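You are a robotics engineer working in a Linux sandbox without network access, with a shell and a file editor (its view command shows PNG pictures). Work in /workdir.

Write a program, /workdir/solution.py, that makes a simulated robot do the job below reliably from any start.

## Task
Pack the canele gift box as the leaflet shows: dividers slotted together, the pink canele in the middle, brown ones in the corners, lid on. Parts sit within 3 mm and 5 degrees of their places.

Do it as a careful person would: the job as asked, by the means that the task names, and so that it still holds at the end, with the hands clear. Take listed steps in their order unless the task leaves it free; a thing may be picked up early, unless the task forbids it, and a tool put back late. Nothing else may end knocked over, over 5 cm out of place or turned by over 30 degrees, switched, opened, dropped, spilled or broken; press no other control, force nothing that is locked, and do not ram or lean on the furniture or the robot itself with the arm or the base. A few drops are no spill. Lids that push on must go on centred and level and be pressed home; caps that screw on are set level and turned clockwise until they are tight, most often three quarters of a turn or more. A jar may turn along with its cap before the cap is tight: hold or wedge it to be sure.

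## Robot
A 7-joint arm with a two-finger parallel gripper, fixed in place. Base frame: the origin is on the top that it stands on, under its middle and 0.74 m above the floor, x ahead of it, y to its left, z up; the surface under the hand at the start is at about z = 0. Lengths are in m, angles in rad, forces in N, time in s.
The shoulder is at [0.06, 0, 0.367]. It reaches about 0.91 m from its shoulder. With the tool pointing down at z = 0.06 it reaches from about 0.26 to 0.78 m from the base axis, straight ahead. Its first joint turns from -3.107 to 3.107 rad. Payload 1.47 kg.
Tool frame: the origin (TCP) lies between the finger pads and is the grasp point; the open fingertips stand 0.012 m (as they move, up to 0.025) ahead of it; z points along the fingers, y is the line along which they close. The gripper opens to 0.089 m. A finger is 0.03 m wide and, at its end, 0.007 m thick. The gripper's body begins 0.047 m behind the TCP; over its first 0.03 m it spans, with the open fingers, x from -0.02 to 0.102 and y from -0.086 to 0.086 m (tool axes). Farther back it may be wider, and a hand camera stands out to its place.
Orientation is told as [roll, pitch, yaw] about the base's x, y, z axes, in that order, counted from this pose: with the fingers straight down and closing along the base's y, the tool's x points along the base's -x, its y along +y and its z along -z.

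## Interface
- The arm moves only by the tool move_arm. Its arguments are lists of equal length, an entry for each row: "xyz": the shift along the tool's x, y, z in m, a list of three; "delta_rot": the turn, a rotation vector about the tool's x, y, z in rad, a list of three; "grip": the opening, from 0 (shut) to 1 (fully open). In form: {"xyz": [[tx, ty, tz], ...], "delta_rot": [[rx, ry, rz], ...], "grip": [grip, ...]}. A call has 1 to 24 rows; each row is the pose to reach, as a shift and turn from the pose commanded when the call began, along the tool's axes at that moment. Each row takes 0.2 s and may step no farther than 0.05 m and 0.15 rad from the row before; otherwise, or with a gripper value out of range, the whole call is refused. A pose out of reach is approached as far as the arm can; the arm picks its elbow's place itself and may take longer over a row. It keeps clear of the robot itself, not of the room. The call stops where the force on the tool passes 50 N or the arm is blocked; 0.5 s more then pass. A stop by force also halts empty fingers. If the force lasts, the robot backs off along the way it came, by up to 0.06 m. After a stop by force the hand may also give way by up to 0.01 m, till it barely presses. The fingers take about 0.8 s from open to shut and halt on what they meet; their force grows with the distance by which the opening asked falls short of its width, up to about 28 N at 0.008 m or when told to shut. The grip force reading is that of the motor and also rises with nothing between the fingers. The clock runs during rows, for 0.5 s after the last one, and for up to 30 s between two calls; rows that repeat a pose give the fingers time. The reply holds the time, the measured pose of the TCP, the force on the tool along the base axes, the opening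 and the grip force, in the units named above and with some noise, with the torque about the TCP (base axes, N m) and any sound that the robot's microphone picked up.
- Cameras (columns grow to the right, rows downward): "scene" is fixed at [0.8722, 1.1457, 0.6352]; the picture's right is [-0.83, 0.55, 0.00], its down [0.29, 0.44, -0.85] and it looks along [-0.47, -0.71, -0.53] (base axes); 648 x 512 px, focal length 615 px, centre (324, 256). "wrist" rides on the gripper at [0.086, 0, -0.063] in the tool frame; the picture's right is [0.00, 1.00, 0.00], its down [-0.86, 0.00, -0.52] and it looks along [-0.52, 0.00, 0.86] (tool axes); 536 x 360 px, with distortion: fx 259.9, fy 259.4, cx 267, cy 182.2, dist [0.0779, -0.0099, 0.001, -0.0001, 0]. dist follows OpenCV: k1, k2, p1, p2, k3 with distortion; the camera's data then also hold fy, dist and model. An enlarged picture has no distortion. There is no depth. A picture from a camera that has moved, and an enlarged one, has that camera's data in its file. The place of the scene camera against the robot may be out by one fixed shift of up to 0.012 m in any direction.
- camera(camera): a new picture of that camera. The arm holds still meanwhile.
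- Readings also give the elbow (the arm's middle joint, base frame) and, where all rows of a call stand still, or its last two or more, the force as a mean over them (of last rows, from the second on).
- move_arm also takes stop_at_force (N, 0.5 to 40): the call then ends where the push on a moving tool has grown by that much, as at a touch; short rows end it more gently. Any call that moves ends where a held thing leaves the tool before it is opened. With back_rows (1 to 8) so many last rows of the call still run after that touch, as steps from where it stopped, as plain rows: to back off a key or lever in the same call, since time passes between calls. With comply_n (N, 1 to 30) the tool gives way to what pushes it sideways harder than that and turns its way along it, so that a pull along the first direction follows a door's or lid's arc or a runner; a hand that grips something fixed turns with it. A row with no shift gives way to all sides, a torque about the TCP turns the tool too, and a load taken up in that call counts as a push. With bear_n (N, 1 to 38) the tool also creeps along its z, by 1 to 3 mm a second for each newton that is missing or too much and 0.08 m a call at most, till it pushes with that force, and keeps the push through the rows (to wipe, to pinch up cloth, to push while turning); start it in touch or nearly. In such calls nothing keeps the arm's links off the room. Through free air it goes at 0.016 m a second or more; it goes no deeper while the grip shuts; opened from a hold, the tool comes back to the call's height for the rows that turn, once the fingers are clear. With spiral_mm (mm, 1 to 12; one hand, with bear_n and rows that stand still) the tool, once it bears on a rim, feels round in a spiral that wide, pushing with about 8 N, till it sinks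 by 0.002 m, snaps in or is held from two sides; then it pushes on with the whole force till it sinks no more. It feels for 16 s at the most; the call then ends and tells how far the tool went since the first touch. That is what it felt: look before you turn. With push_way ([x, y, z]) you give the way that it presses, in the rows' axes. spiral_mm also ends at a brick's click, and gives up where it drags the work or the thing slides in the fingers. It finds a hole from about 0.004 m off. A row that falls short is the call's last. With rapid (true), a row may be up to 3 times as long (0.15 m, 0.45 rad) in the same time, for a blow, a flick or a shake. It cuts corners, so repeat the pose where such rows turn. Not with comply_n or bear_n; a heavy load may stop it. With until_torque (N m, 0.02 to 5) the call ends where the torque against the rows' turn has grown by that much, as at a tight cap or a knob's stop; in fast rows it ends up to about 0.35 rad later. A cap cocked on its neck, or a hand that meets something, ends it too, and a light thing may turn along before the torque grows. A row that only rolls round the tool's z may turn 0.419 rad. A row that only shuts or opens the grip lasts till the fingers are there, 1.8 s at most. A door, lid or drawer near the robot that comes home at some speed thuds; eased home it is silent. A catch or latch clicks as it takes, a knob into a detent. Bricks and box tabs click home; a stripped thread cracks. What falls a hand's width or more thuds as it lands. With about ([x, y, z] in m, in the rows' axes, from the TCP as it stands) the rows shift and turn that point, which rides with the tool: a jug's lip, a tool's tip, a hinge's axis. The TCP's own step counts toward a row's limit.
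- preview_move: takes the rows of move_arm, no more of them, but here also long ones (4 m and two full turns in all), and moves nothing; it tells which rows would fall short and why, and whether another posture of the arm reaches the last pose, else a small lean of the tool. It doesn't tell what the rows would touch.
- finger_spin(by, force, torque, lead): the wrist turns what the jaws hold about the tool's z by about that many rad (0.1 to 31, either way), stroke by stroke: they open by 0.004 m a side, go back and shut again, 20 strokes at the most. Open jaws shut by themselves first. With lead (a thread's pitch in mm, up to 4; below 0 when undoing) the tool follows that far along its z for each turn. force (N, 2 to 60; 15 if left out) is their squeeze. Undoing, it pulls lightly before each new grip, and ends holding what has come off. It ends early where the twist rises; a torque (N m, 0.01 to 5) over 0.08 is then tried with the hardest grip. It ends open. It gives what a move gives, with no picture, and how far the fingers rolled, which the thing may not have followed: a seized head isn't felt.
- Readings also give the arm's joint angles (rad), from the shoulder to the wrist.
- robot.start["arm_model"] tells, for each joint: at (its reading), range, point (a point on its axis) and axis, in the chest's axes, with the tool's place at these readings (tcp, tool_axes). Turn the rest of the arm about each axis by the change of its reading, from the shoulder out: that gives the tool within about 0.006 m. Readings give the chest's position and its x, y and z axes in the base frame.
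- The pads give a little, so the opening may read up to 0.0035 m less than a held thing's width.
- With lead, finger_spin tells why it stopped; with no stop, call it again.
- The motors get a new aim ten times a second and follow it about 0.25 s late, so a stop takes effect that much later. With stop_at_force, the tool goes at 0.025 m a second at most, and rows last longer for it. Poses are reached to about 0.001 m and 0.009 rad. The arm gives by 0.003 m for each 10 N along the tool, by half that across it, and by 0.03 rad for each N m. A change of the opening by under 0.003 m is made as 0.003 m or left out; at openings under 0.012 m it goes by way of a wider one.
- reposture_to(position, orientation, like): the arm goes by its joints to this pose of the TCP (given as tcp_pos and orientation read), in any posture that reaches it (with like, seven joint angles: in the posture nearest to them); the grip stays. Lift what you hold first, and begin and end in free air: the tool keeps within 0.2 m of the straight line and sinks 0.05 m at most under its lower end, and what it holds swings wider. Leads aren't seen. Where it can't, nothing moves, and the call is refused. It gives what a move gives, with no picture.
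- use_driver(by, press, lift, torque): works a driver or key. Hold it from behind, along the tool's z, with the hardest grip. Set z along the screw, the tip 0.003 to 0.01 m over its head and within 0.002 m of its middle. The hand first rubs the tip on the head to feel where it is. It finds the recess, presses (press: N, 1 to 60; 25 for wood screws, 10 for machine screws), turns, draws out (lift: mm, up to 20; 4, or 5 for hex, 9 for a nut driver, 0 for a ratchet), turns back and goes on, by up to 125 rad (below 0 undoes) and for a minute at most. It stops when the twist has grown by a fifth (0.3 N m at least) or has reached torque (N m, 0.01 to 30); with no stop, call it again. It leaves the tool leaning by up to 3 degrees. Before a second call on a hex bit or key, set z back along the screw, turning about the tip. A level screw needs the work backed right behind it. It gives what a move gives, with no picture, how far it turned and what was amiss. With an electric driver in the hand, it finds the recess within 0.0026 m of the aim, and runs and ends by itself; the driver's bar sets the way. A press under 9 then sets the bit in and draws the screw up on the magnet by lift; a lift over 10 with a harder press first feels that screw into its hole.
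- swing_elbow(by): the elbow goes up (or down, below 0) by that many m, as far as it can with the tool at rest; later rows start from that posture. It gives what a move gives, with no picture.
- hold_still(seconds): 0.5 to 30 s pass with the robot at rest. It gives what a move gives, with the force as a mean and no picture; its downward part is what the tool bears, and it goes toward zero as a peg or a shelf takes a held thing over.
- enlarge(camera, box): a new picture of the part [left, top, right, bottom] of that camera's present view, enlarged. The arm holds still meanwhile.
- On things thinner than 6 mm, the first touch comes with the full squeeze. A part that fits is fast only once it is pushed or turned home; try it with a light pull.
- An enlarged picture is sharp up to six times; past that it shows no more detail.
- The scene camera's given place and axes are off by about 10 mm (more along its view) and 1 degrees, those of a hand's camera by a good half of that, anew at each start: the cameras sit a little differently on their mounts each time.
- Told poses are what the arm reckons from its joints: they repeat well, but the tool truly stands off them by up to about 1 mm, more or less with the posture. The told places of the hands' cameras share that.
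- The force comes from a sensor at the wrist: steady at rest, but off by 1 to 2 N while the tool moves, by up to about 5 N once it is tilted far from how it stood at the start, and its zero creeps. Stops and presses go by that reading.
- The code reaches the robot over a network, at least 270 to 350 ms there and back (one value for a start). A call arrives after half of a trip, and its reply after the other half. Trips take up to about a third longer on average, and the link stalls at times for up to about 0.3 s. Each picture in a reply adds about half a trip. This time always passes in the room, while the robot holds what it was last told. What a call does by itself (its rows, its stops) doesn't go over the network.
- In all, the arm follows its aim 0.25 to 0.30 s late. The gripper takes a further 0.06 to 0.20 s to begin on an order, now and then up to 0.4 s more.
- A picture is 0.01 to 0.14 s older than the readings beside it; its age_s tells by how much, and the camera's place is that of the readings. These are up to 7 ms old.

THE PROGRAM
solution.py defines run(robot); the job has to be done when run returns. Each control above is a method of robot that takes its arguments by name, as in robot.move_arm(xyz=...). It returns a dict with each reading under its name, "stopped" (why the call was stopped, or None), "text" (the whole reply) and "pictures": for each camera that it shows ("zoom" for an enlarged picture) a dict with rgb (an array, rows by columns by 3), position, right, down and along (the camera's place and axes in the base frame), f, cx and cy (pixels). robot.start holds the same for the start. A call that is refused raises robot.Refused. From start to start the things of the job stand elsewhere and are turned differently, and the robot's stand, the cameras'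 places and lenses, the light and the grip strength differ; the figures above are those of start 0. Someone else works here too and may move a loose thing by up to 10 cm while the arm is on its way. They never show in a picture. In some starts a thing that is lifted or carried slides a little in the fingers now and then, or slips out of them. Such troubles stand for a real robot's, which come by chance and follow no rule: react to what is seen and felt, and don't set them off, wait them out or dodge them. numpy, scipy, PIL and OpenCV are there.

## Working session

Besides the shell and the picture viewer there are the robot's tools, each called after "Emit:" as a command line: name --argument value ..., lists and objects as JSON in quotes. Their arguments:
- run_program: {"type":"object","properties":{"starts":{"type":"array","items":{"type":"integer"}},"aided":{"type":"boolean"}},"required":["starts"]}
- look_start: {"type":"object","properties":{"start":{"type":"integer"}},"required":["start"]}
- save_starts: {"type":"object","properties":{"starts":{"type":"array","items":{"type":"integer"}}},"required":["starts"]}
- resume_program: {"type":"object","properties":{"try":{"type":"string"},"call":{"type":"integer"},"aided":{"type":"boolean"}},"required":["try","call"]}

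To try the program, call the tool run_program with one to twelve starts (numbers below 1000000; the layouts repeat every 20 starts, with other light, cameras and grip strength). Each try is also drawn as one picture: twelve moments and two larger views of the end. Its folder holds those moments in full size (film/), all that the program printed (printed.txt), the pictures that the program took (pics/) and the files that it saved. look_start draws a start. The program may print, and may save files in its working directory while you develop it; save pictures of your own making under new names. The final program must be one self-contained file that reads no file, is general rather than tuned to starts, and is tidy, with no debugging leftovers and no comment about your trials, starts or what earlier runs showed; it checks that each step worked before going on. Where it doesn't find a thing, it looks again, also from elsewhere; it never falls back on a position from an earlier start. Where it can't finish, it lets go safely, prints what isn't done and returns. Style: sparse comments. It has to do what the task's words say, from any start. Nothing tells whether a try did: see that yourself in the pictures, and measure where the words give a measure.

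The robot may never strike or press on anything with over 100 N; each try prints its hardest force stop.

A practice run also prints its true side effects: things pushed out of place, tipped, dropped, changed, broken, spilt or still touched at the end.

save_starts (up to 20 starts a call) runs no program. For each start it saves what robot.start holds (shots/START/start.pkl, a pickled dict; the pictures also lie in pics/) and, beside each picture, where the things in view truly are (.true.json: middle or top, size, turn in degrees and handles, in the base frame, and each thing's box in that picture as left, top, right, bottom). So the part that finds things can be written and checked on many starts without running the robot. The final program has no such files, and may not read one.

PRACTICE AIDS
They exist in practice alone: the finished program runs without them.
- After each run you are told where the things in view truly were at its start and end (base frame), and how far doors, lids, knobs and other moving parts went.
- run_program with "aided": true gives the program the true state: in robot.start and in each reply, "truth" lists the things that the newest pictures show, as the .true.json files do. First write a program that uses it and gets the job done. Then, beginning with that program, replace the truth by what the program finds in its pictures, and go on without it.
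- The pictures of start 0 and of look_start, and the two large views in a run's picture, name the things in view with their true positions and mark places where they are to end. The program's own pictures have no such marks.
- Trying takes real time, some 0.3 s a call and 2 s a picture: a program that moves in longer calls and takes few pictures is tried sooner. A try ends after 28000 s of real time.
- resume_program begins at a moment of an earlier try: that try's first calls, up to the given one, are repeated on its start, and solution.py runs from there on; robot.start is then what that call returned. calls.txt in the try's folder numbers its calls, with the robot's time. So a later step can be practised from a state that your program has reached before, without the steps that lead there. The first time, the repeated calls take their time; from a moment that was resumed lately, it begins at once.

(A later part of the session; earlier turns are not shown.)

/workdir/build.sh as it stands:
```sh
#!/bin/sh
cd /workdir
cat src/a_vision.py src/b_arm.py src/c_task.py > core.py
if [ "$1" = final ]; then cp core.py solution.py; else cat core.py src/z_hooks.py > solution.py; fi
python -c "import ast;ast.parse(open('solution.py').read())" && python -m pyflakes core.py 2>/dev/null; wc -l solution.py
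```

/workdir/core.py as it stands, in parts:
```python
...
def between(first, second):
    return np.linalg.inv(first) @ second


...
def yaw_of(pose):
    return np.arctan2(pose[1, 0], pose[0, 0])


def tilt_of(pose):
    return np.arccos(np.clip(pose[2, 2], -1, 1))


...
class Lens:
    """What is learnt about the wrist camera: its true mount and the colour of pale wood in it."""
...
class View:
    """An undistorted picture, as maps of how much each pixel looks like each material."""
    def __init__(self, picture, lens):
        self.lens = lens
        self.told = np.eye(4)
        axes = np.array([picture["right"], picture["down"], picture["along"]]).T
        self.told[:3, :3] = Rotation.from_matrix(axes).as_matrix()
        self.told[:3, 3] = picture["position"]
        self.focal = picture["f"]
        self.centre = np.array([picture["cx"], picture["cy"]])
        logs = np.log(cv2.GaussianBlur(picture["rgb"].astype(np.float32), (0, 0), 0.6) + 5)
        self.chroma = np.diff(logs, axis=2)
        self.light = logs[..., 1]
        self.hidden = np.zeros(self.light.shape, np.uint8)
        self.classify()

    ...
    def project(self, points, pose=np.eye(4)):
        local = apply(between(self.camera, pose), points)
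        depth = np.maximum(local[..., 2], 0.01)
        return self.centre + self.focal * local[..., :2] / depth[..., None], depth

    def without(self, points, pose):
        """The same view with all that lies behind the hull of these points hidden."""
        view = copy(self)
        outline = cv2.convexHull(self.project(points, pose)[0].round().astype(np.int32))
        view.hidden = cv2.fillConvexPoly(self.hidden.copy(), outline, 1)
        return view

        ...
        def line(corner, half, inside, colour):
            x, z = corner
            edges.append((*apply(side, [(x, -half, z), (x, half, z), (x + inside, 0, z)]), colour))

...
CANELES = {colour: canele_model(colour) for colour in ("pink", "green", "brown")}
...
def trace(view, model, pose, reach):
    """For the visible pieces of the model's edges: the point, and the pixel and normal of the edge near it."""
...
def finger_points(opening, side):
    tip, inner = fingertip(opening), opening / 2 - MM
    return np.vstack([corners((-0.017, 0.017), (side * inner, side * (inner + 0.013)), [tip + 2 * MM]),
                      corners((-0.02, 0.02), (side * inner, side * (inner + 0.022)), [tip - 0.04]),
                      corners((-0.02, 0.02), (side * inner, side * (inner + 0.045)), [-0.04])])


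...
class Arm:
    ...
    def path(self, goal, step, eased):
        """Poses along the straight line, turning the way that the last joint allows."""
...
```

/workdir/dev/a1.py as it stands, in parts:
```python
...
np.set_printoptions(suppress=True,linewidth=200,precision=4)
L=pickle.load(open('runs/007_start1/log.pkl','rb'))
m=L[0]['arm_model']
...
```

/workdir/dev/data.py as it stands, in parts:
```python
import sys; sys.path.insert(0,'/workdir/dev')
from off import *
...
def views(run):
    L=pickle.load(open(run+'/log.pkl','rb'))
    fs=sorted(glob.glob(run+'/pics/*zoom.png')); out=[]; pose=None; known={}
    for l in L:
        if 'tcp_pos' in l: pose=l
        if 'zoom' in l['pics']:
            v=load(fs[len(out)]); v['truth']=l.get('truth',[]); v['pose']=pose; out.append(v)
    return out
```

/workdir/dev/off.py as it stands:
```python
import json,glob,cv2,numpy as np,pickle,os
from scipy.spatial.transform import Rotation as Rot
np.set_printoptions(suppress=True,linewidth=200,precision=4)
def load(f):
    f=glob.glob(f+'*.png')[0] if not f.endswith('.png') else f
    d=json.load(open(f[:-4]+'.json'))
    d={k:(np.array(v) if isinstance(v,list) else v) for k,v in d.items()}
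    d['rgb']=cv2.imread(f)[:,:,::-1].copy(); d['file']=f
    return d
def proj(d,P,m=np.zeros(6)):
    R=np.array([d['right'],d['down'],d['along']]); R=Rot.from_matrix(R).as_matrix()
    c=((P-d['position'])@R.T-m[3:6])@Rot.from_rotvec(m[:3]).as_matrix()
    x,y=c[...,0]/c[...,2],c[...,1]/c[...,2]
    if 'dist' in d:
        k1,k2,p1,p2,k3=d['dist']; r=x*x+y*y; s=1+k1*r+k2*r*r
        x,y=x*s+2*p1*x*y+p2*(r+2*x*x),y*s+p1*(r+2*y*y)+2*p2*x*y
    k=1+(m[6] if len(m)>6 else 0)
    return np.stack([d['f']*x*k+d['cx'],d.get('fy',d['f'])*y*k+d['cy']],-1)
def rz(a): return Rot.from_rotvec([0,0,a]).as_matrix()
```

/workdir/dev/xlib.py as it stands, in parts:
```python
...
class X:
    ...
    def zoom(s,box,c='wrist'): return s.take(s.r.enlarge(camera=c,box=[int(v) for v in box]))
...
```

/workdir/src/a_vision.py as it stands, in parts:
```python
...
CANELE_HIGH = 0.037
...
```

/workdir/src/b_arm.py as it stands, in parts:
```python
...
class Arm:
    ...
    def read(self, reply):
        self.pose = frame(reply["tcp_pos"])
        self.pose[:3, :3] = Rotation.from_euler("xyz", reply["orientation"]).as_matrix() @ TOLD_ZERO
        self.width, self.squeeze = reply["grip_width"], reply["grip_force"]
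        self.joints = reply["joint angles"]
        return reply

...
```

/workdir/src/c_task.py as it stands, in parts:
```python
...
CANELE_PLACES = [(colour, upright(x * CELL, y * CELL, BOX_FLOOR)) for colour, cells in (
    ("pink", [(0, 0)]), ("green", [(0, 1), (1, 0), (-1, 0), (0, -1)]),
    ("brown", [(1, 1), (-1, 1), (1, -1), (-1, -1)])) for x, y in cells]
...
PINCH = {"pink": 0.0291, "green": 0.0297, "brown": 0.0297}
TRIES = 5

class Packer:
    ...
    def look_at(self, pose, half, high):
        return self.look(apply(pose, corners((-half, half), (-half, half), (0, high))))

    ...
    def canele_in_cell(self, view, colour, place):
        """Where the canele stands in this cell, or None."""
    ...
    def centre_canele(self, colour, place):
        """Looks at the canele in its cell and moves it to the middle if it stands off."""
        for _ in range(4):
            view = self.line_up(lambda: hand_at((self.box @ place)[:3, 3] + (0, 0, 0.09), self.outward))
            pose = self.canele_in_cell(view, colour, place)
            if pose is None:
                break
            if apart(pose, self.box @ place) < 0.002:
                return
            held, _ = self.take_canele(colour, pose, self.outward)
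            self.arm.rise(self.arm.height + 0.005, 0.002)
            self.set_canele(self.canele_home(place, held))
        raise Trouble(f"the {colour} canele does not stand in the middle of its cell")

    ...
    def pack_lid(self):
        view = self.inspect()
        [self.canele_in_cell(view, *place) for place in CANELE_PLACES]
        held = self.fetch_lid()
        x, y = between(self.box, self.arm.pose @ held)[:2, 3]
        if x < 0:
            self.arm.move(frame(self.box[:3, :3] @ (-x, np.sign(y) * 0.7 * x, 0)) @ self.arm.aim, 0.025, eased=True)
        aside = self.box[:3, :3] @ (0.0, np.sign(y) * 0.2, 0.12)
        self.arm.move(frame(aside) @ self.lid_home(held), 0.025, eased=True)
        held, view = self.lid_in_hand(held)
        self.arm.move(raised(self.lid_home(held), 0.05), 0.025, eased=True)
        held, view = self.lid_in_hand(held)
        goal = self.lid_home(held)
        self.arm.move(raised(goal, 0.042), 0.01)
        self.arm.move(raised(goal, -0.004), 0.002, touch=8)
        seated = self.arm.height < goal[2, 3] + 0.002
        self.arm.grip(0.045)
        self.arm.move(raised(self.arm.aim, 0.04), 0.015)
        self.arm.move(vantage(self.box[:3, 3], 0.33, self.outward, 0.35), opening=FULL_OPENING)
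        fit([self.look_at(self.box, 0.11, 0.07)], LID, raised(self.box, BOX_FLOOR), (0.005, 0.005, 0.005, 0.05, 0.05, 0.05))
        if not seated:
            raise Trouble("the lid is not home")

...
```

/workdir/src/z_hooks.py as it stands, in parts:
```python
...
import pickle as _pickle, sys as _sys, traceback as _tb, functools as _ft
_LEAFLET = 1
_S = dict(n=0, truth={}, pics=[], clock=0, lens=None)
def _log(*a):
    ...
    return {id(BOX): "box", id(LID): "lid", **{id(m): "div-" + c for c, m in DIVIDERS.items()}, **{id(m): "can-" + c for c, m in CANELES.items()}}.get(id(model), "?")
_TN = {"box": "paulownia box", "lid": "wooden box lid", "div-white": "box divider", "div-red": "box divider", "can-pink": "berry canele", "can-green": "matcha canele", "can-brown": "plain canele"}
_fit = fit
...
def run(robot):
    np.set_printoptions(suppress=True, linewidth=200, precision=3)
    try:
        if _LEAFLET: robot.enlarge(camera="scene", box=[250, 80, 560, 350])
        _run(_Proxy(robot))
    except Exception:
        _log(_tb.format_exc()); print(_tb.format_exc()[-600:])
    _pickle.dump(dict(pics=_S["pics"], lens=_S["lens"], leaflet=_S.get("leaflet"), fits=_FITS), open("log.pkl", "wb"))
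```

```bash
cd /workdir && cat > dev/r.py <<'EOF'
import sys; sys.path.insert(0,'/workdir/dev'); sys.path.insert(0,'/workdir')
from off import *
from core import *
import core
class Run:
    def __init__(s,name):
        s.dir=glob.glob('/workdir/runs/'+name)[0]; s.log=pickle.load(open(s.dir+'/log.pkl','rb'))
        s.lens=Lens()
        if s.log['lens']: s.lens.mount,s.lens.tint=s.log['lens']
        fs=sorted(glob.glob(s.dir+'/pics/*zoom.png'),key=lambda f:int(os.path.basename(f).split('_')[0]))
        sc=json.load(open(s.dir+'/pics/000_scene.json'))['position'] if os.path.exists(s.dir+'/pics/000_scene.json') else [9,9,9]
        fs=[f for f in fs if np.linalg.norm(np.array(json.load(open(f[:-4]+'.json'))['position'])-sc)>0.01]
        fs=fs[len(fs)-len(s.log['pics']):]
        s.pics={p['n']:dict(p,file=f) for p,f in zip(s.log['pics'],fs)}
    def view(s,n):
        p=s.pics[n]; d=load(p['file']); w=View(d,s.lens); w.rgb=d['rgb']; w.truth=p['truth']; w.hand=p['hand']; w.box=p['box']; w.n=n; w.width=p['width']
        for k in (-1,1): w=w.without(finger_points(p['width'],k),p['hand'])
        return w
    def fits(s,who=None,model=None):
        return [f for f in s.log['fits'] if (who is None or f['who']==who) and (model is None or f['model'].startswith(model))]
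def draw(w,model=None,pose=None,reach=0.0015,img=None):
    im=(np.ascontiguousarray(w.rgb[:,:,::-1]) if img is None else img).copy()
    cs,_=cv2.findContours(w.hidden,cv2.RETR_LIST,cv2.CHAIN_APPROX_SIMPLE); cv2.drawContours(im,cs,-1,(255,255,0),1)
    if model is not None:
        for a,b,_,c in model.edges(between(pose,w.camera)[:3,3]):
            p=w.project(np.array([a,b]),pose)[0]; cv2.line(im,tuple((p[0]*16).astype(int)),tuple((p[1]*16).astype(int)),(255,0,0),1,cv2.LINE_AA,4)
        P,e,n,_=trace(w,model,pose,reach)
        for q in e: cv2.circle(im,tuple((q*16).astype(int)),16,(0,255,0),-1,cv2.LINE_AA,4)
    return im
def gray(m,lo=0,hi=1): return cv2.cvtColor((np.clip((m-lo)/(hi-lo),0,1)*255).astype(np.uint8),cv2.COLOR_GRAY2BGR)
def crop(w,im,pose,half=0.04,size=260,z=0.018):
    c,d=w.project(np.array([[0,0,z]]),pose); r=half*w.focal/d[0]; k=size/(2*r)
    return cv2.warpAffine(im,np.array([[k,0,size/2-k*c[0,0]],[0,k,size/2-k*c[0,1]]]),(size,size),flags=cv2.INTER_CUBIC)
def grid(ims,cols,out,scale=1):
    ims=list(ims)
    while len(ims)%cols: ims.append(np.zeros_like(ims[0]))
    m=np.vstack([np.hstack(ims[i:i+cols]) for i in range(0,len(ims),cols)])
    cv2.imwrite(out,cv2.resize(m,None,fx=scale,fy=scale,interpolation=cv2.INTER_AREA))
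def show(T): return np.r_[T[:3,3]*1000,np.degrees(yaw_of(T)),np.degrees(tilt_of(T))].round(1)
def tru(w,name): return [t for t in w.truth if t['name']==name]
TN={"pink":"berry canele","green":"matcha canele","brown":"plain canele"}
EOF
python - <<'EOF'
import sys; sys.path.insert(0,'/workdir/dev')
from r import *
R=Run('017_start1')
ims=[];m=[];m2=[]
for f in R.fits('canele_in_cell'):
    n=f['n'][0]
    if n in (118,159,221,252,273):
        w=R.view(n); c=f['model'][4:]
        ims.append(crop(w,w.rgb[:,:,::-1].copy(),f['guess'],0.045)); m.append(crop(w,draw(w,CANELES[c],f['pose'],img=gray(w.maps['dark' if c=='brown' else c],-0.3,1.3)),f['guess'],0.045))
grid(ims+m,5,'/workdir/m1.png')
EOF
```

```text
(no output)
```

View /workdir/runs/017_start1/pics/001_zoom.png

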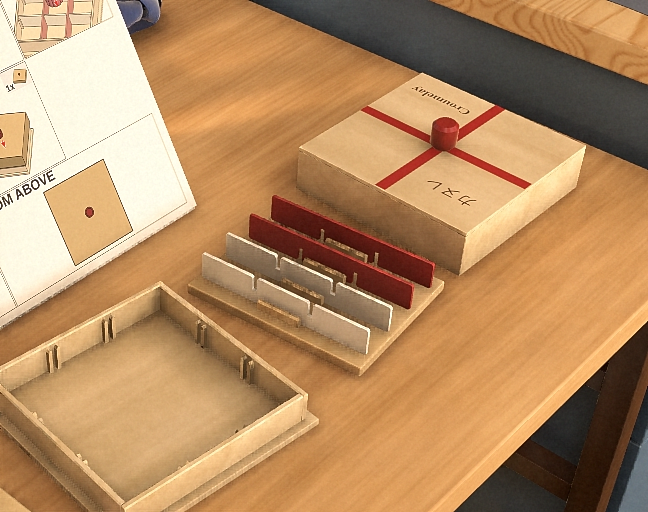

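View /workdir/m1.png

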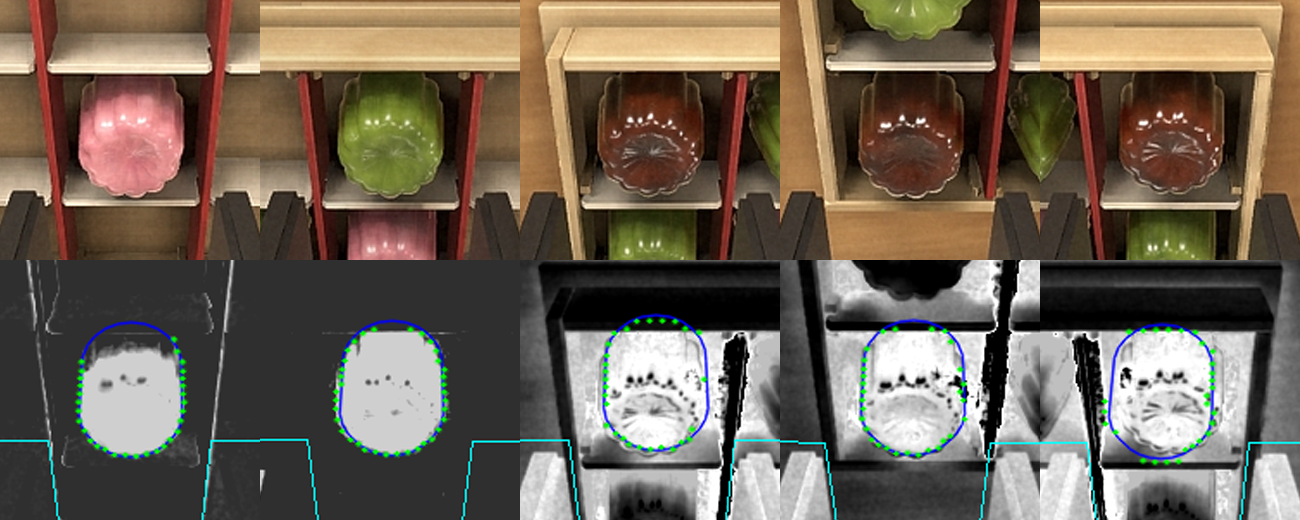

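```bash
cd /workdir && python - <<'EOF'
import sys; sys.path.insert(0,'/workdir/dev')
from r import *
R=Run('017_start1')
rows=[[],[],[]]
for f in R.fits():
    n=f['n'][0]
    if (f['who']=='canele_in_cell' and n in (221,252,273)) or (f['who']=='canele_in_hand' and n in (210,266)):
        w=R.view(n); a,b=np.moveaxis(w.chroma-w.lens.tint,2,0)
        rows[0].append(crop(w,np.clip(255*(w.rgb[:,:,::-1]/255.)**0.6,0,255).astype(np.uint8),f['guess'],0.04))
        rows[1].append(crop(w,gray(-a,-0.2,0.9),f['guess'],0.04)); rows[2].append(crop(w,gray(b-a,-0.2,0.6),f['guess'],0.04))
grid(sum(rows,[]),5,'/workdir/m1.png')
EOF
```

```text
(no output)
```

View /workdir/m1.png

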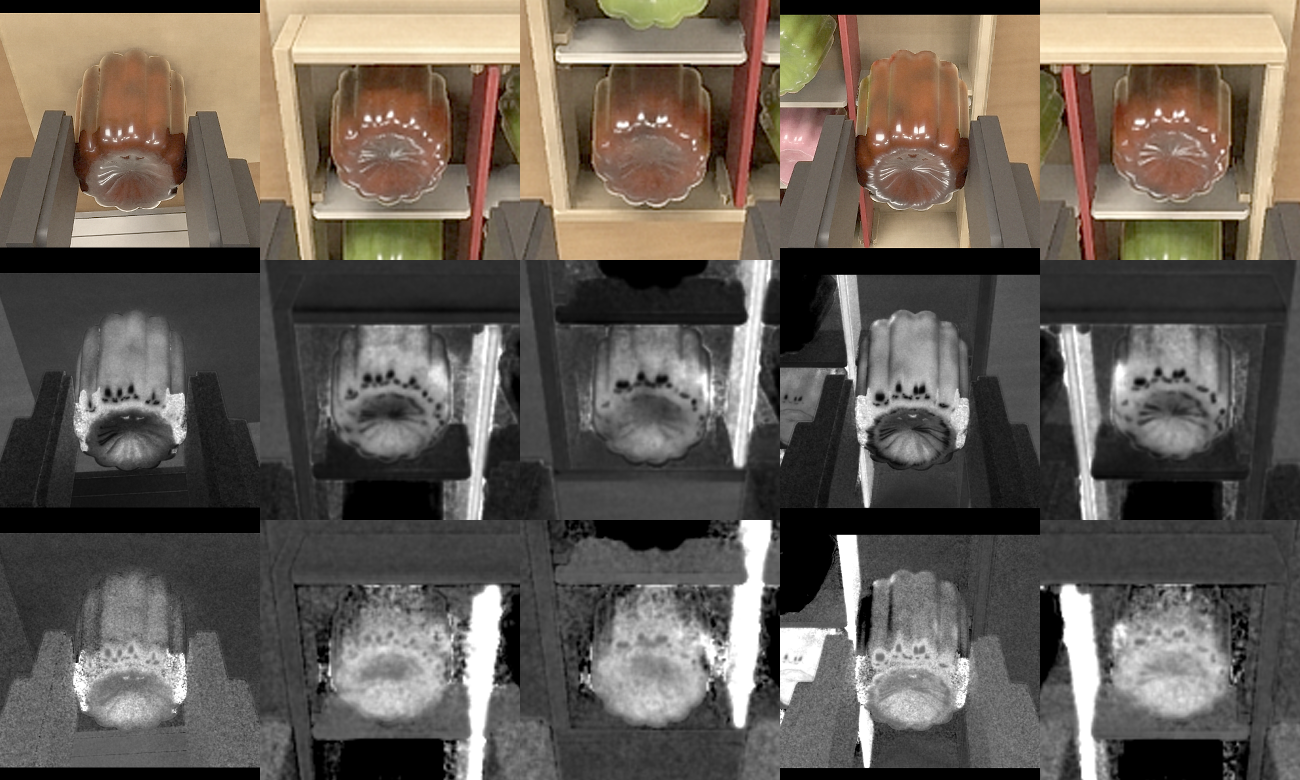

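```bash
cd /workdir && python - <<'EOF'
p='src/c_task.py'; s=open(p).read()
s=s.replace('''            pose = self.canele_in_cell(view, colour, place)
            if pose is None:
                break
''','''            pose = self.canele_in_cell(self.look_at(self.box @ place, 0.028, CANELE_HIGH), colour, place)
            return
            if pose is None:
                break
''')
s=s.replace('''        [self.canele_in_cell(view, *place) for place in CANELE_PLACES]
''','''        for place in CANELE_PLACES:
            self.canele_in_cell(view, *place)
''')
s=s.replace('TRIES = 5','TRIES = 3')
open(p,'w').write(s)
p='src/z_hooks.py'; s=open(p).read()
s=s.replace('_LEAFLET = 1\n','').replace('''        if _LEAFLET: robot.enlarge(camera="scene", box=[250, 80, 560, 350])\n''','')
open(p,'w').write(s)
EOF
./build.sh
```

```text
1122 solution.py
```

Emit:
run_program --starts '[20,22,23,24,46,28,33,39]' --aided true

```text
start 20: the program ran to its end; ended at 155 s after 87 calls; force stops 0; side effects: none; picture: runs/018_start20/film.png
truly, at the start (base frame, m): paulownia box middle [0.476, 0.33, 0.016], turned 98.0 degrees; box divider middle [0.493, 0.472, 0.023], turned -178.0 degrees; box divider middle [0.492, 0.506, 0.023], turned -178.0 degrees; box divider middle [0.491, 0.54, 0.023], turned -178.0 degrees; box divider middle [0.49, 0.574, 0.023], turned -178.0 degrees; plain canele middle [0.375, 0.005, 0.029], turned 90.0 degrees; plain canele middle [0.375, 0.08, 0.029], turned 107.0 degrees; plain canele middle [0.375, 0.155, 0.029], turned 124.0 degrees; plain canele middle [0.45, 0.005, 0.029], turned 141.0 degrees; matcha canele middle [0.45, 0.08, 0.029], turned 158.0 degrees; matcha canele middle [0.45, 0.155, 0.029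], turned 175.0 degrees; matcha canele middle [0.525, 0.005, 0.029], turned -168.0 degrees; matcha canele middle [0.525, 0.08, 0.029], turned -151.0 degrees; berry canele middle [0.525, 0.155, 0.029], turned -134.0 degrees; wooden box lid middle [0.396, 0.738, 0.036], turned 25.0 degrees; canele box leaflet middle [0.21, 0.372, 0.133], turned 90.0 degrees
truly, at the end (base frame, m): paulownia box middle [0.478, 0.329, 0.016], turned 98.0 degrees; box divider middle [0.504, 0.332, 0.019], turned -82.0 degrees; box divider middle [0.451, 0.325, 0.019], turned -82.0 degrees; box divider middle [0.491, 0.54, 0.023], turned -179.0 degrees; box divider middle [0.482, 0.302, 0.019], turned -172.0 degrees; plain canele middle [0.375, 0.005, 0.029], turned 90.0 degrees; plain canele middle [0.375, 0.08, 0.029], turned 107.0 degrees; plain canele middle [0.375, 0.155, 0.029], turned 124.0 degrees; plain canele middle [0.45, 0.005, 0.029], turned 141.0 degrees; matcha canele middle [0.45, 0.08, 0.029], turned 158.0 degrees; matcha canele middle [0.45, 0.155, 0.029], turned 175.0 degrees; matcha canele middle [0.525, 0.005, 0.029], turned -168.0 degrees; matcha canele middle [0.525, 0.08, 0.029], turned -151.0 degrees; berry canele middle [0.525, 0.155, 0.029], turned -134.0 degrees; wooden box lid middle [0.396, 0.738, 0.036], turned 25.0 degrees; divider board middle [0.491, 0.523, 0.01], turned 91.0 degrees
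T 78 pack_divider the hand fell short of its goal
T 82 pack_divider the hand fell short of its goal
T 86 pack_divider the hand fell short of its goal
Stopped, as the hand fell short of its goal. Not done: a red divider, a pink canele, a green canele, a green canele, a green canele, a green canele, a brown canele, a brown canele, a brown canele, a brown canele, the lid.

start 22: the program ran to its end; ended at 288 s after 162 calls; force stops 0; side effects: none; picture: runs/018_start22/film.png
truly, at the start (base frame, m): paulownia box middle [0.405, 0.371, 0.016], turned 90.0 degrees; box divider middle [0.42, 0.529, 0.023], turned -178.0 degrees; box divider middle [0.419, 0.563, 0.023], turned -178.0 degrees; box divider middle [0.418, 0.597, 0.023], turned -178.0 degrees; box divider middle [0.417, 0.631, 0.023], turned -178.0 degrees; plain canele middle [0.325, 0.055, 0.029], turned 90.0 degrees; plain canele middle [0.325, 0.13, 0.029], turned 107.0 degrees; plain canele middle [0.325, 0.205, 0.029], turned 124.0 degrees; plain canele middle [0.4, 0.055, 0.029], turned 141.0 degrees; matcha canele middle [0.4, 0.13, 0.029], turned 158.0 degrees; matcha canele middle [0.4, 0.205, 0.029], turned 175.0 degrees; matcha canele middle [0.443, -0.017, 0.019], turned -98.0 degrees; matcha canele middle [0.475, 0.13, 0.029], turned -151.0 degrees; berry canele middle [0.475, 0.205, 0.029], turned -134.0 degrees; wooden box lid middle [0.312, 0.791, 0.036], turned -15.0 degrees; canele board middle [0.4, 0.13, 0.005], turned 90.0 degrees
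truly, at the end (base frame, m): paulownia box middle [0.4, 0.362, 0.016], turned 89.0 degrees; box divider middle [0.427, 0.362, 0.019], turned -91.0 degrees; box divider middle [0.373, 0.363, 0.019], turned -91.0 degrees; box divider middle [0.399, 0.335, 0.019], turned 179.0 degrees; box divider middle [0.417, 0.632, 0.023], turned -178.0 degrees; plain canele middle [0.325, 0.055, 0.029], turned 90.0 degrees; plain canele middle [0.325, 0.13, 0.029], turned 107.0 degrees; plain canele middle [0.325, 0.205, 0.029], turned 124.0 degrees; plain canele middle [0.4, 0.055, 0.029], turned 141.0 degrees; matcha canele middle [0.4, 0.13, 0.029], turned 158.0 degrees; matcha canele middle [0.4, 0.205, 0.029], turned 175.0 degrees; matcha canele middle [0.443, -0.017, 0.019], turned -98.0 degrees; matcha canele middle [0.475, 0.13, 0.029], turned -151.0 degrees; berry canele middle [0.475, 0.205, 0.029], turned -134.0 degrees; wooden box lid middle [0.312, 0.791, 0.036], turned -15.0 degrees; divider board middle [0.419, 0.581, 0.01], turned 92.0 degrees
T 81 pack_divider the divider does not go in
T 146 pack_divider the hand fell short of its goal
T 153 pack_divider the hand fell short of its goal
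T 160 pack_divider the hand fell short of its goal
Stopped, as the hand fell short of its goal. Not done: a red divider, a pink canele, a green canele, a green canele, a green canele, a green canele, a brown canele, a brown canele, a brown canele, a brown canele, the lid.

start 23: the program ran to its end; ended at 491 s after 316 calls; force stops 0; side effects: none; picture: runs/018_start23/film.png
truly, at the start (base frame, m): paulownia box middle [0.392, 0.363, 0.016], turned 92.0 degrees; box divider middle [0.4, 0.524, 0.023], turned -180.0 degrees; box divider middle [0.4, 0.558, 0.023], turned -180.0 degrees; box divider middle [0.4, 0.592, 0.023], turned -180.0 degrees; box divider middle [0.4, 0.626, 0.023], turned -180.0 degrees; plain canele middle [0.325, 0.055, 0.029], turned 90.0 degrees; plain canele middle [0.325, 0.13, 0.029], turned 107.0 degrees; plain canele middle [0.325, 0.205, 0.029], turned 124.0 degrees; plain canele middle [0.4, 0.055, 0.029], turned 141.0 degrees; matcha canele middle [0.4, 0.13, 0.029], turned 158.0 degrees; matcha canele middle [0.4, 0.205, 0.029], turned 175.0 degrees; matcha canele middle [0.467, 0.019, 0.029], turned 25.0 degrees; matcha canele middle [0.475, 0.13, 0.029], turned -151.0 degrees; berry canele middle [0.475, 0.205, 0.029], turned -134.0 degrees; wooden box lid middle [0.351, 0.786, 0.036], turned -166.0 degrees; canele box leaflet middle [0.158, 0.421, 0.133], turned 90.0 degrees
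truly, at the end (base frame, m): paulownia box middle [0.392, 0.362, 0.016], turned 93.0 degrees; wooden box lid middle [0.392, 0.362, 0.042], turned -178.0 degrees; canele box leaflet middle [0.158, 0.421, 0.133], turned 90.0 degrees; divider board middle [0.4, 0.574, 0.01], turned 90.0 degrees; canele board middle [0.4, 0.13, 0.005], turned 90.0 degrees
T 200 pack_canele the brown canele is no longer there
The gift box is packed.

start 24: the program ran to its end; ended at 483 s after 305 calls; force stops 0; side effects: none; picture: runs/018_start24/film.png
truly, at the start (base frame, m): paulownia box middle [0.483, 0.333, 0.016], turned 82.0 degrees; box divider middle [0.45, 0.474, 0.023], turned -180.0 degrees; box divider middle [0.45, 0.508, 0.023], turned -180.0 degrees; box divider middle [0.45, 0.542, 0.023], turned -180.0 degrees; box divider middle [0.45, 0.576, 0.023], turned -180.0 degrees; plain canele middle [0.375, 0.005, 0.029], turned 90.0 degrees; plain canele middle [0.375, 0.08, 0.029], turned 107.0 degrees; plain canele middle [0.375, 0.155, 0.029], turned 124.0 degrees; plain canele middle [0.45, 0.005, 0.029], turned 141.0 degrees; matcha canele middle [0.45, 0.08, 0.029], turned 158.0 degrees; matcha canele middle [0.45, 0.155, 0.029], turned 175.0 degrees; matcha canele middle [0.49, -0.064, 0.019], turned -32.0 degrees; matcha canele middle [0.525, 0.08, 0.029], turned -151.0 degrees; berry canele middle [0.525, 0.155, 0.029], turned -134.0 degrees; wooden box lid middle [0.359, 0.737, 0.036], turned 91.0 degrees; canele box leaflet middle [0.214, 0.38, 0.133], turned 90.0 degrees
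truly, at the end (base frame, m): paulownia box middle [0.484, 0.333, 0.016], turned 83.0 degrees; wooden box lid middle [0.485, 0.333, 0.042], turned 83.0 degrees; canele box leaflet middle [0.214, 0.38, 0.133], turned 90.0 degrees; divider board middle [0.45, 0.525, 0.01], turned 90.0 degrees; canele board middle [0.45, 0.08, 0.005], turned 90.0 degrees
The gift box is packed.

start 46: the program ran to its end; ended at 334 s after 188 calls; force stops 0; side effects: none; picture: runs/018_start46/film.png
truly, at the start (base frame, m): paulownia box middle [0.368, -0.415, 0.016], turned -1.0 degrees; box divider middle [0.524, -0.4, 0.023], turned 90.0 degrees; box divider middle [0.558, -0.4, 0.023], turned 90.0 degrees; box divider middle [0.592, -0.4, 0.023], turned 90.0 degrees; box divider middle [0.626, -0.4, 0.023], turned 90.0 degrees; plain canele middle [0.055, -0.325, 0.029], turned 0.0 degrees; plain canele middle [0.13, -0.325, 0.029], turned 17.0 degrees; plain canele middle [0.205, -0.325, 0.029], turned 34.0 degrees; plain canele middle [0.055, -0.4, 0.029], turned 51.0 degrees; matcha canele middle [0.13, -0.4, 0.029], turned 68.0 degrees; matcha canele middle [0.205, -0.4, 0.029], turned 85.0 degrees; matcha canele middle [0.055, -0.475, 0.029], turned 102.0 degrees; matcha canele middle [0.13, -0.475, 0.029], turned 119.0 degrees; berry canele middle [0.205, -0.475, 0.029], turned 136.0 degrees; wooden box lid middle [0.753, -0.341, 0.036], turned -88.0 degrees; canele box leaflet middle [0.322, -0.159, 0.133], turned -1.0 degrees
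truly, at the end (base frame, m): paulownia box middle [0.37, -0.413, 0.016], turned -1.0 degrees; box divider middle [0.37, -0.44, 0.019], turned 179.0 degrees; box divider middle [0.371, -0.386, 0.019], turned 179.0 degrees; box divider middle [0.343, -0.413, 0.019], turned 89.0 degrees; box divider middle [0.398, -0.414, 0.019], turned 89.0 degrees; plain canele middle [0.055, -0.325, 0.029], turned 0.0 degrees; plain canele middle [0.13, -0.325, 0.029], turned 17.0 degrees; plain canele middle [0.205, -0.325, 0.029], turned 34.0 degrees; plain canele middle [0.055, -0.4, 0.029], turned 51.0 degrees; matcha canele middle [0.13, -0.4, 0.029], turned 68.0 degrees; matcha canele middle [0.205, -0.4, 0.029], turned 85.0 degrees; matcha canele middle [0.055, -0.475, 0.029], turned 102.0 degrees; matcha canele middle [0.13, -0.475, 0.029], turned 119.0 degrees; berry canele middle [0.206, -0.474, 0.029], turned 135.0 degrees; wooden box lid middle [0.753, -0.341, 0.036], turned -88.0 degrees; canele board middle [0.13, -0.4, 0.005], turned 0.0 degrees
T 123 pack_canele the box is not to be seen
T 153 pack_canele the box is not to be seen
T 183 pack_canele the box is not to be seen
Stopped, as the box is not to be seen. Not done: a pink canele, a green canele, a green canele, a green canele, a green canele, a brown canele, a brown canele, a brown canele, a brown canele, the lid.

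start 28: the program ran to its end; ended at 249 s after 152 calls; force stops 0; side effects: none; picture: runs/018_start28/film.png
truly, at the start (base frame, m): paulownia box middle [0.463, 0.316, 0.016], turned 91.0 degrees; box divider middle [0.462, 0.474, 0.023], turned 179.0 degrees; box divider middle [0.463, 0.508, 0.023], turned 179.0 degrees; box divider middle [0.463, 0.542, 0.023], turned 179.0 degrees; box divider middle [0.463, 0.576, 0.023], turned 179.0 degrees; plain canele middle [0.375, 0.005, 0.029], turned 90.0 degrees; plain canele middle [0.375, 0.08, 0.029], turned 107.0 degrees; plain canele middle [0.375, 0.155, 0.029], turned 124.0 degrees; plain canele middle [0.45, 0.005, 0.029], turned 141.0 degrees; matcha canele middle [0.45, 0.08, 0.029], turned 158.0 degrees; matcha canele middle [0.46, 0.166, 0.029], turned 45.0 degrees; matcha canele middle [0.525, 0.005, 0.029], turned -168.0 degrees; matcha canele middle [0.525, 0.08, 0.029], turned -151.0 degrees; berry canele middle [0.525, 0.155, 0.029], turned -134.0 degrees; wooden box lid middle [0.409, 0.735, 0.036], turned -174.0 degrees; canele board middle [0.45, 0.08, 0.005], turned 90.0 degrees
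truly, at the end (base frame, m): paulownia box middle [0.46, 0.314, 0.016], turned 92.0 degrees; box divider middle [0.487, 0.315, 0.019], turned -88.0 degrees; box divider middle [0.432, 0.313, 0.019], turned -88.0 degrees; box divider middle [0.463, 0.542, 0.023], turned 179.0 degrees; box divider middle [0.461, 0.287, 0.019], turned -178.0 degrees; plain canele middle [0.375, 0.005, 0.029], turned 90.0 degrees; plain canele middle [0.375, 0.08, 0.029], turned 107.0 degrees; plain canele middle [0.375, 0.155, 0.029], turned 124.0 degrees; plain canele middle [0.45, 0.005, 0.029], turned 141.0 degrees; matcha canele middle [0.45, 0.08, 0.029], turned 158.0 degrees; matcha canele middle [0.46, 0.166, 0.029], turned 45.0 degrees; matcha canele middle [0.525, 0.005, 0.029], turned -168.0 degrees; matcha canele middle [0.525, 0.08, 0.029], turned -151.0 degrees; berry canele middle [0.525, 0.155, 0.029], turned -134.0 degrees; wooden box lid middle [0.409, 0.735, 0.036], turned -174.0 degrees; divider board middle [0.463, 0.524, 0.01], turned 89.0 degrees
T 80 pack_divider the divider does not go in
T 143 pack_divider the hand fell short of its goal
T 147 pack_divider the hand fell short of its goal
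T 151 pack_divider the hand fell short of its goal
Stopped, as the hand fell short of its goal. Not done: a red divider, a pink canele, a green canele, a green canele, a green canele, a green canele, a brown canele, a brown canele, a brown canele, a brown canele, the lid.

start 33: the program ran to its end; ended at 647 s after 399 calls; force stops 0; side effects: none; picture: runs/018_start33/film.png
truly, at the start (base frame, m): paulownia box middle [0.395, 0.327, 0.016], turned 95.0 degrees; box divider middle [0.384, 0.483, 0.023], turned 167.0 degrees; box divider middle [0.392, 0.516, 0.023], turned 167.0 degrees; box divider middle [0.399, 0.549, 0.023], turned 167.0 degrees; box divider middle [0.407, 0.582, 0.023], turned 167.0 degrees; plain canele middle [0.325, 0.005, 0.029], turned 90.0 degrees; plain canele middle [0.325, 0.08, 0.029], turned 107.0 degrees; plain canele middle [0.325, 0.155, 0.029], turned 124.0 degrees; plain canele middle [0.4, 0.005, 0.029], turned 141.0 degrees; matcha canele middle [0.4, 0.08, 0.029], turned 158.0 degrees; matcha canele middle [0.4, 0.155, 0.029], turned 175.0 degrees; matcha canele middle [0.475, 0.005, 0.029], turned -168.0 degrees; matcha canele middle [0.475, 0.08, 0.029], turned -151.0 degrees; berry canele middle [0.475, 0.155, 0.029], turned -134.0 degrees; wooden box lid middle [0.454, 0.748, 0.036], turned -108.0 degrees; canele board middle [0.4, 0.08, 0.005], turned 90.0 degrees
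truly, at the end (base frame, m): paulownia box middle [0.393, 0.326, 0.016], turned 92.0 degrees; wooden box lid middle [0.394, 0.326, 0.042], turned -87.0 degrees; canele box leaflet middle [0.153, 0.359, 0.133], turned 90.0 degrees; divider board middle [0.395, 0.532, 0.01], turned 77.0 degrees; canele board middle [0.4, 0.08, 0.005], turned 90.0 degrees
T 81 pack_divider the divider does not go in
The gift box is packed.

start 39: the program ran to its end; ended at 444 s after 275 calls; force stops 0; side effects: none; picture: runs/018_start39/film.png
truly, at the start (base frame, m): paulownia box middle [0.326, 0.382, 0.016], turned 99.0 degrees; box divider middle [0.276, 0.535, 0.023], turned -177.0 degrees; box divider middle [0.274, 0.569, 0.023], turned -177.0 degrees; box divider middle [0.272, 0.603, 0.023], turned -177.0 degrees; box divider middle [0.27, 0.637, 0.023], turned -177.0 degrees; plain canele middle [0.225, 0.055, 0.029], turned 90.0 degrees; plain canele middle [0.225, 0.13, 0.029], turned 107.0 degrees; plain canele middle [0.225, 0.205, 0.029], turned 124.0 degrees; plain canele middle [0.3, 0.055, 0.029], turned 141.0 degrees; matcha canele middle [0.3, 0.13, 0.029], turned 158.0 degrees; matcha canele middle [0.3, 0.205, 0.029], turned 175.0 degrees; matcha canele middle [0.367, 0.02, 0.029], turned 115.0 degrees; matcha canele middle [0.375, 0.13, 0.029], turned -151.0 degrees; berry canele middle [0.375, 0.205, 0.029], turned -134.0 degrees; wooden box lid middle [0.227, 0.786, 0.036], turned 95.0 degrees; canele board middle [0.3, 0.13, 0.005], turned 90.0 degrees
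truly, at the end (base frame, m): paulownia box middle [0.325, 0.382, 0.016], turned 99.0 degrees; box divider middle [0.352, 0.387, 0.019], turned -81.0 degrees; box divider middle [0.298, 0.378, 0.019], turned -81.0 degrees; box divider middle [0.329, 0.356, 0.019], turned -171.0 degrees; box divider middle [0.321, 0.409, 0.019], turned -171.0 degrees; plain canele middle [0.225, 0.055, 0.029], turned 90.0 degrees; plain canele middle [0.264, 0.429, 0.025], turned 108.0 degrees; plain canele middle [0.371, 0.445, 0.025], turned 124.0 degrees; plain canele middle [0.39, 0.336, 0.025], turned 142.0 degrees; matcha canele middle [0.38, 0.391, 0.025], turned 158.0 degrees; matcha canele middle [0.317, 0.437, 0.025], turned 175.0 degrees; matcha canele middle [0.334, 0.328, 0.025], turned 114.0 degrees; matcha canele middle [0.271, 0.374, 0.025], turned -152.0 degrees; berry canele middle [0.325, 0.382, 0.025], turned -134.0 degrees; wooden box lid middle [0.227, 0.786, 0.036], turned 95.0 degrees; canele board middle [0.3, 0.13, 0.005], turned 90.0 degrees
T 269 pack_canele the hand fell short of its goal
T 271 pack_canele the hand fell short of its goal
T 273 pack_canele the hand fell short of its goal
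Stopped, as the hand fell short of its goal. Not done: a brown canele, the lid.
```

```bash
cd /workdir; c() { awk -v a=$2 -v b=$3 '/^   [0-9]+ /{n=$1} n>=a&&n<=b' runs/$1/out.txt | cut -c1-${4:-150}; }; echo S20; c 018_start20 75 79 700; echo S39; c 018_start39 265 269 700; echo S22; c 018_start22 24 45
```

```text
S20
   76 move t136 [411.  496.4 250.4] F[0.4, -0.4, -0.2] w88.9/88.8 g0.0 q3=0.21  
   78 move t139 [397.6 666.9 141.5] F[0.2, 0.3, 0.2] w18.0/18.0 g0.0 q3=0.29  (None, ['out of reach, approached as far as the arm can: row 8 (row 8: the arm is stretched; short by 0.014 m and 0.052 rad)'])
TROUBLE pack_divider the hand fell short of its goal call 78
   79 move t141 [397.7 666.9 142.1] F[0.3, 0.1, 0.1] w29.9/30.0 g0.0 q3=0.29  
STEP pack_divider red
S39
   265 move t429 [388.4 336.6 100.3] F[-0.3, 0.1, -0.7] w41.6/41.0 g0.1 q3=-1.59  
   266 move t432 [264.6  48.2 256.1] F[-0.3, 0.2, -0.4] w88.8/88.8 g0.1 q3=-0.79  
   267 repo t434 [263.6  47.8 256.5] F[-0.4, 0.2, -0.1] w88.8/-1.0 g0.1 q3=-0.27  
   269 move t436 [246.3  51.5 176.5] F[-0.1, 0.2, -0.1] w43.2/43.0 g0.0 q3=-1.33  (None, ['out of reach, approached as far as the arm can: row 3 (row 3: joint 2, 4 at its end (1 is at the shoulder); short by 0.043 m and 0.052 rad)'])
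TROUBLE pack_canele the hand fell short of its goal call 269
S22
   24 move t49 [422.7 563.5  89.4] F[0.4, 0.3, -0.6] w2.7/0.0 g18.7 q3=-0.08  
   25 move t54 [377.8 394.9 102.7] F[-0.4, -0.1, 0.1] w2.7/0.0 g19.1 q3=0.24  
     fit#26 track_box box [404.4 370.9 0.0 y-0.1 t0.0] d[ 0.1 -0.1  0. ] m1.00 n46 doubt0.08 err [-0.6 -0.1 -0. ] tyaw 90.0 ttilt 0
     fit#27 divider_in_hand div-white [378.5 391.4 66.3 y90.2 t0.1] d[ 0.1 -1.3  0. ] m1.00 n18 doubt0.30 err [0.5 0.3 0.3] tyaw -90.0 ttilt 0
   28 move t56 [376.1 373.8  75.5] F[0.0, -0.2, -0.2] w2.7/0.0 g18.5 q3=0.21  
   29 move t57 [376.3 374.7  77.1] F[0.3, -0.3, -0.3] w2.7/0.0 g19.4 q3=0.22  
   30 move t62 [376.2 375.   45.8] F[-0.4, -0.4, 0.5] w2.7/0.0 g19.4 q3=0.16 touch5 ("stopped in row 19: the force on the tool changed by as much as w
   31 move t63 [376.2 375.5  47.8] F[-0.2, -0.2, -0.2] w2.7/0.0 g19.1 q3=0.17  
   32 move t65 [376.4 375.8  45.5] F[-0.4, -0.5, 0.8] w2.7/0.0 g18.7 q3=0.17 touch5 ("stopped in row 4: the force on the tool changed by as much as wa
   33 move t66 [376.5 373.1  47.9] F[0.1, 0.0, 0.0] w2.7/0.0 g18.9 q3=0.17  
   34 move t68 [376.6 373.2  45.4] F[0.0, -0.2, -0.1] w2.7/0.0 g19.0 q3=0.16 touch5 ("stopped in row 5: the force on the tool changed by as much as wa
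   35 move t69 [377.4 374.1  47.5] F[0.2, 0.0, -0.3] w2.7/0.0 g18.5 q3=0.16  
   36 move t70 [377.6 374.7  45.4] F[-0.1, 0.0, 0.3] w2.7/0.0 g19.1 q3=0.16 touch5 ("stopped in row 4: the force on the tool changed by as much as was
   37 move t71 [374.7 375.1  47.5] F[0.6, -0.1, -0.4] w2.7/0.0 g19.1 q3=0.16  
   38 move t73 [374.7 374.9  45.5] F[-0.1, -0.1, 0.5] w2.7/0.0 g18.9 q3=0.16 touch5 ("stopped in row 4: the force on the tool changed by as much as wa
   39 move t74 [376.1 376.   47.1] F[-0.1, -0.2, -0.2] w2.7/0.0 g18.7 q3=0.18  
   40 move t76 [376.4 376.8  45.2] F[0.0, -0.4, -0.1] w2.7/0.0 g19.0 q3=0.17 touch5 ("stopped in row 4: the force on the tool changed by as much as wa
   41 move t77 [376.2 372.2  47.7] F[0.3, -0.1, 0.0] w2.7/0.0 g19.4 q3=0.17  
   42 move t79 [376.5 372.3  45.2] F[0.2, -0.1, 0.4] w2.7/0.0 g18.5 q3=0.17 touch5 ("stopped in row 4: the force on the tool changed by as much as was
   43 move t81 [375.8 372.2  99.8] F[0.0, 0.3, -0.3] w2.7/0.0 g18.8 q3=0.23  
   44 move t82 [376.  394.2 101.8] F[0.3, -0.3, -0.4] w2.7/0.0 g18.9 q3=0.23  
     fit#45 track_box box [402.5 368.3 0.0 y0.0 t0.0] d[-1.8 -2.6  0. ] m1.00 n45 doubt0.08 err [-0.5  0.3 -0. ] tyaw 90.0 ttilt 0
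     fit#46 divider_in_hand div-white [376.4 390.2 65.4 y90.1 t0.2] d[-0.3  0.2  0. ] m1.00 n16 doubt0.33 err [0.4 0.2 2.4] tyaw -90.0 ttilt 0
```

```bash
cd /workdir && cat > c.sh <<'EOF'
#!/bin/sh
awk -v a=$2 -v b=$3 '/^   [0-9]+ /{n=$1} n>=a&&n<=b' /workdir/runs/$1/out.txt | sed 's/("stopped in row \([0-9]*\): the force on the tool changed.*/TOUCH\1/; s/ doubt[0-9.]*//; s/ q3=[-0-9.]*//' | cut -c1-${4:-150}
EOF
chmod +x c.sh; ./c.sh 018_start46 104 123 | grep -v move; grep -E "mount" runs/018_*/out.txt | cut -c1-230; for s in 20 22 23 24 46 28 33 39; do echo -n "$s shut: "; grep -m1 -A1 "/0.0 g" runs/018_start$s/out.txt | tail -1 | grep -o "g[0-9.]* q" | tr '\n' ' '; echo -n " pinch: "; grep -E "/29\.[17] g" runs/018_start$s/out.txt | awk '{ if ($1>p+8) {for(i=1;i<=NF;i++) if ($i ~ /^w3/) printf "%s:%s ", substr($i,2,4), substr($(i+1),2)}; p=$1}'; echo; done; echo; for s in 20 23 24 46 28 33 39; do echo -n "$s: "; grep -E "/0.0 g.*touch5 \(" runs/018_start$s/out.txt | sed 's/.* \([0-9.]*\) *\] F.*/\1/' | head -12 | tr '\n' ' '; echo; done
```

```text
     fit#106 canele_in_hand can-pink [205.0 -473.7 9.7 y-90.9 t3.1] d[-0.7 -0.8 -0.3] m0.83 n15 err [-0.1  0.3 -0.8] tyaw 136.0 ttilt 0
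     fit#109 track_box box [370.1 -412.9 0.0 y-91.0 t0.0] d[-0.  -0.3  0. ] m0.88 n21 err [ 0.1  0.1 -0. ] tyaw -1.0 ttilt 0
     fit#111 track_box box [370.4 -413.3 0.0 y-91.1 t0.0] d[0.4 0.1 0. ] m0.86 n43 err [ 0.4 -0.3 -0. ] tyaw -1.0 ttilt 0
     fit#113 track_box box [370.3 -413.3 0.0 y-91.0 t0.0] d[ 0.  -0.2  0. ] m0.88 n21 err [ 0.3 -0.3 -0. ] tyaw -1.0 ttilt 0
     fit#115 track_box box [370.2 -413.5 0.0 y-91.0 t0.0] d[ 0.2 -0.2  0. ] m0.88 n42 err [ 0.2 -0.5 -0. ] tyaw -1.0 ttilt 0
     fit#117 track_box box [370.2 -412.6 0.0 y-90.9 t0.0] d[-0.9 -0.1  0. ] m0.88 n22 err [ 0.2  0.4 -0. ] tyaw -1.0 ttilt 0
     fit#119 track_box box [370.5 -413.6 0.0 y-90.9 t0.0] d[0.1 0.2 0. ] m0.88 n42 err [ 0.5 -0.6  0. ] tyaw -1.0 ttilt 0
     fit#121 track_box box [370.2 -413.6 0.0 y-90.9 t0.0] d[ 0.  -0.2  0. ] m0.88 n21 err [ 0.2 -0.6  0. ] tyaw -1.0 ttilt 0
     fit#123 track_box box [370.5 -413.6 0.0 y-91.0 t0.0] d[0. 0. 0.] m0.84 n42 err [ 0.5 -0.6  0. ] tyaw -1.0 ttilt 0
TROUBLE pack_canele the box is not to be seen call 123
runs/018_start20/out.txt:  mount [ 1.2 -5.6 -5.1] [-9.4 -1.2 -4.2] box [475.3 330.1 0.0 y7.6 t0.0] leaflet [303.3 310.1 0.0 y-0.0 t0.0] {'divider': array([0.49 , 0.539, 0.01 ]), 'canele': array([0.447, 0.082, 0.01 ]), 'lid': array
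runs/018_start22/out.txt:  mount [0.6 5.1 1.5] [-3.2  2.6 -2.4] box [404.3 371.0 0.0 y-0.1 t0.0] leaflet [248.3 327.0 0.0 y-1.7 t0.0] {'canele': array([0.396, 0.209, 0.01 ])}
runs/018_start23/out.txt:  mount [-0.2  0.7  1.8] [ 10.6  -2.2 -10.9] box [391.8 363.3 0.0 y2.2 t0.0] leaflet [247.8 345.3 0.0 y-1.6 t0.0] {'canele': array([0.398, 0.209, 0.01 ])}
runs/018_start24/out.txt:  mount [ 1.5 -3.6 -3. ] [ 0.6 -3.4  6.4] box [482.9 333.8 0.0 y-7.6 t0.0] leaflet [306.9 311.8 0.0 y-0.0 t0.0] {'canele': array([0.453, 0.156, 0.01 ])}
runs/018_start28/out.txt:  mount [-4.3 -1.3  6.3] [-1.3 -3.  -0.1] box [462.7 315.6 0.0 y1.2 t0.0] leaflet [304.7 331.6 0.0 y0.5 t0.0] {'divider': array([0.464, 0.574, 0.01 ]), 'canele': array([0.449, 0.08 , 0.01 ]), 'lid': array(
runs/018_start33/out.txt:  mount [-5.5 -1.1 -1.8] [-1.5  0.2 -2.9] box [395.6 327.6 0.0 y5.4 t0.0] leaflet [247.6 293.6 0.0 y-0.0 t0.0] {'divider': array([0.406, 0.58 , 0.01 ]), 'canele': array([0.4  , 0.154, 0.01 ]), 'lid': array
runs/018_start39/out.txt:  mount [-1.4  0.9  0.4] [-1.7  2.  -3.2] box [326.6 381.8 0.0 y9.3 t0.0] leaflet [152.6 357.8 0.0 y0.8 t0.0] {'canele': array([0.299, 0.204, 0.01 ])}
runs/018_start46/out.txt:  mount [-2.9  9.1 18.8] [-1.2  5.6 -0.4] box [367.7 -415.3 0.0 y-90.5 t0.0] leaflet [379.7 -253.3 0.0 y-90.8 t0.0] {'divider': array([ 0.59 , -0.399,  0.01 ]), 'canele': array([ 0.056, -0.473,  0.01 ]), '
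20 shut: g24.5 q  pinch: 
22 shut: g18.7 q  pinch: 
23 shut: g24.8 q  pinch: 31.6:5.2 32.0:5.6 32.4:4.9 32.4:4.4 32.4:5.4 32.4:5.4 32.4:5.8 32.0:4.6 32.4:5.8 
24 shut: g25.2 q  pinch: 31.6:6.6 32.4:7.5 31.6:5.1 32.0:6.2 32.4:6.7 32.4:6.3 31.6:8.0 32.4:6.9 32.0:6.1 
46 shut: g25.1 q  pinch: 30.8:5.9 30.8:6.4 30.8:6.0 
28 shut: g20.9 q  pinch: 
33 shut: g17.0 q  pinch: 31.2:4.7 32.3:5.2 32.3:4.7 32.3:5.0 32.1:4.9 31.6:4.4 32.3:5.3 32.1:4.4 32.3:5.5 
39 shut: g25.3 q  pinch: 32.0:6.1 31.5:4.7 32.4:7.4 32.0:5.9 31.5:4.8 32.4:7.0 32.4:5.2 32.0:5.9 

20:  62.9 43.1 67.1 43.2 
23: 43.1 42.5 42.7 42.9 
24: 42.8 42.6 42.7 42.8 
46: 65.4 66.8 65.1 64.8 65.3  43.5  43.1 
28: 65.4 65.8 65.4 64.7 64.8 65.9 66.6 63.7 62.6 62.3 62.3 60.9 
33: 62.5 60.3 59.3 57.5 55.9 55.9  53.8 53.9 52.8 52.9 52.7 
39: 42.8 63.9 42.7 42.6 43.1 
```

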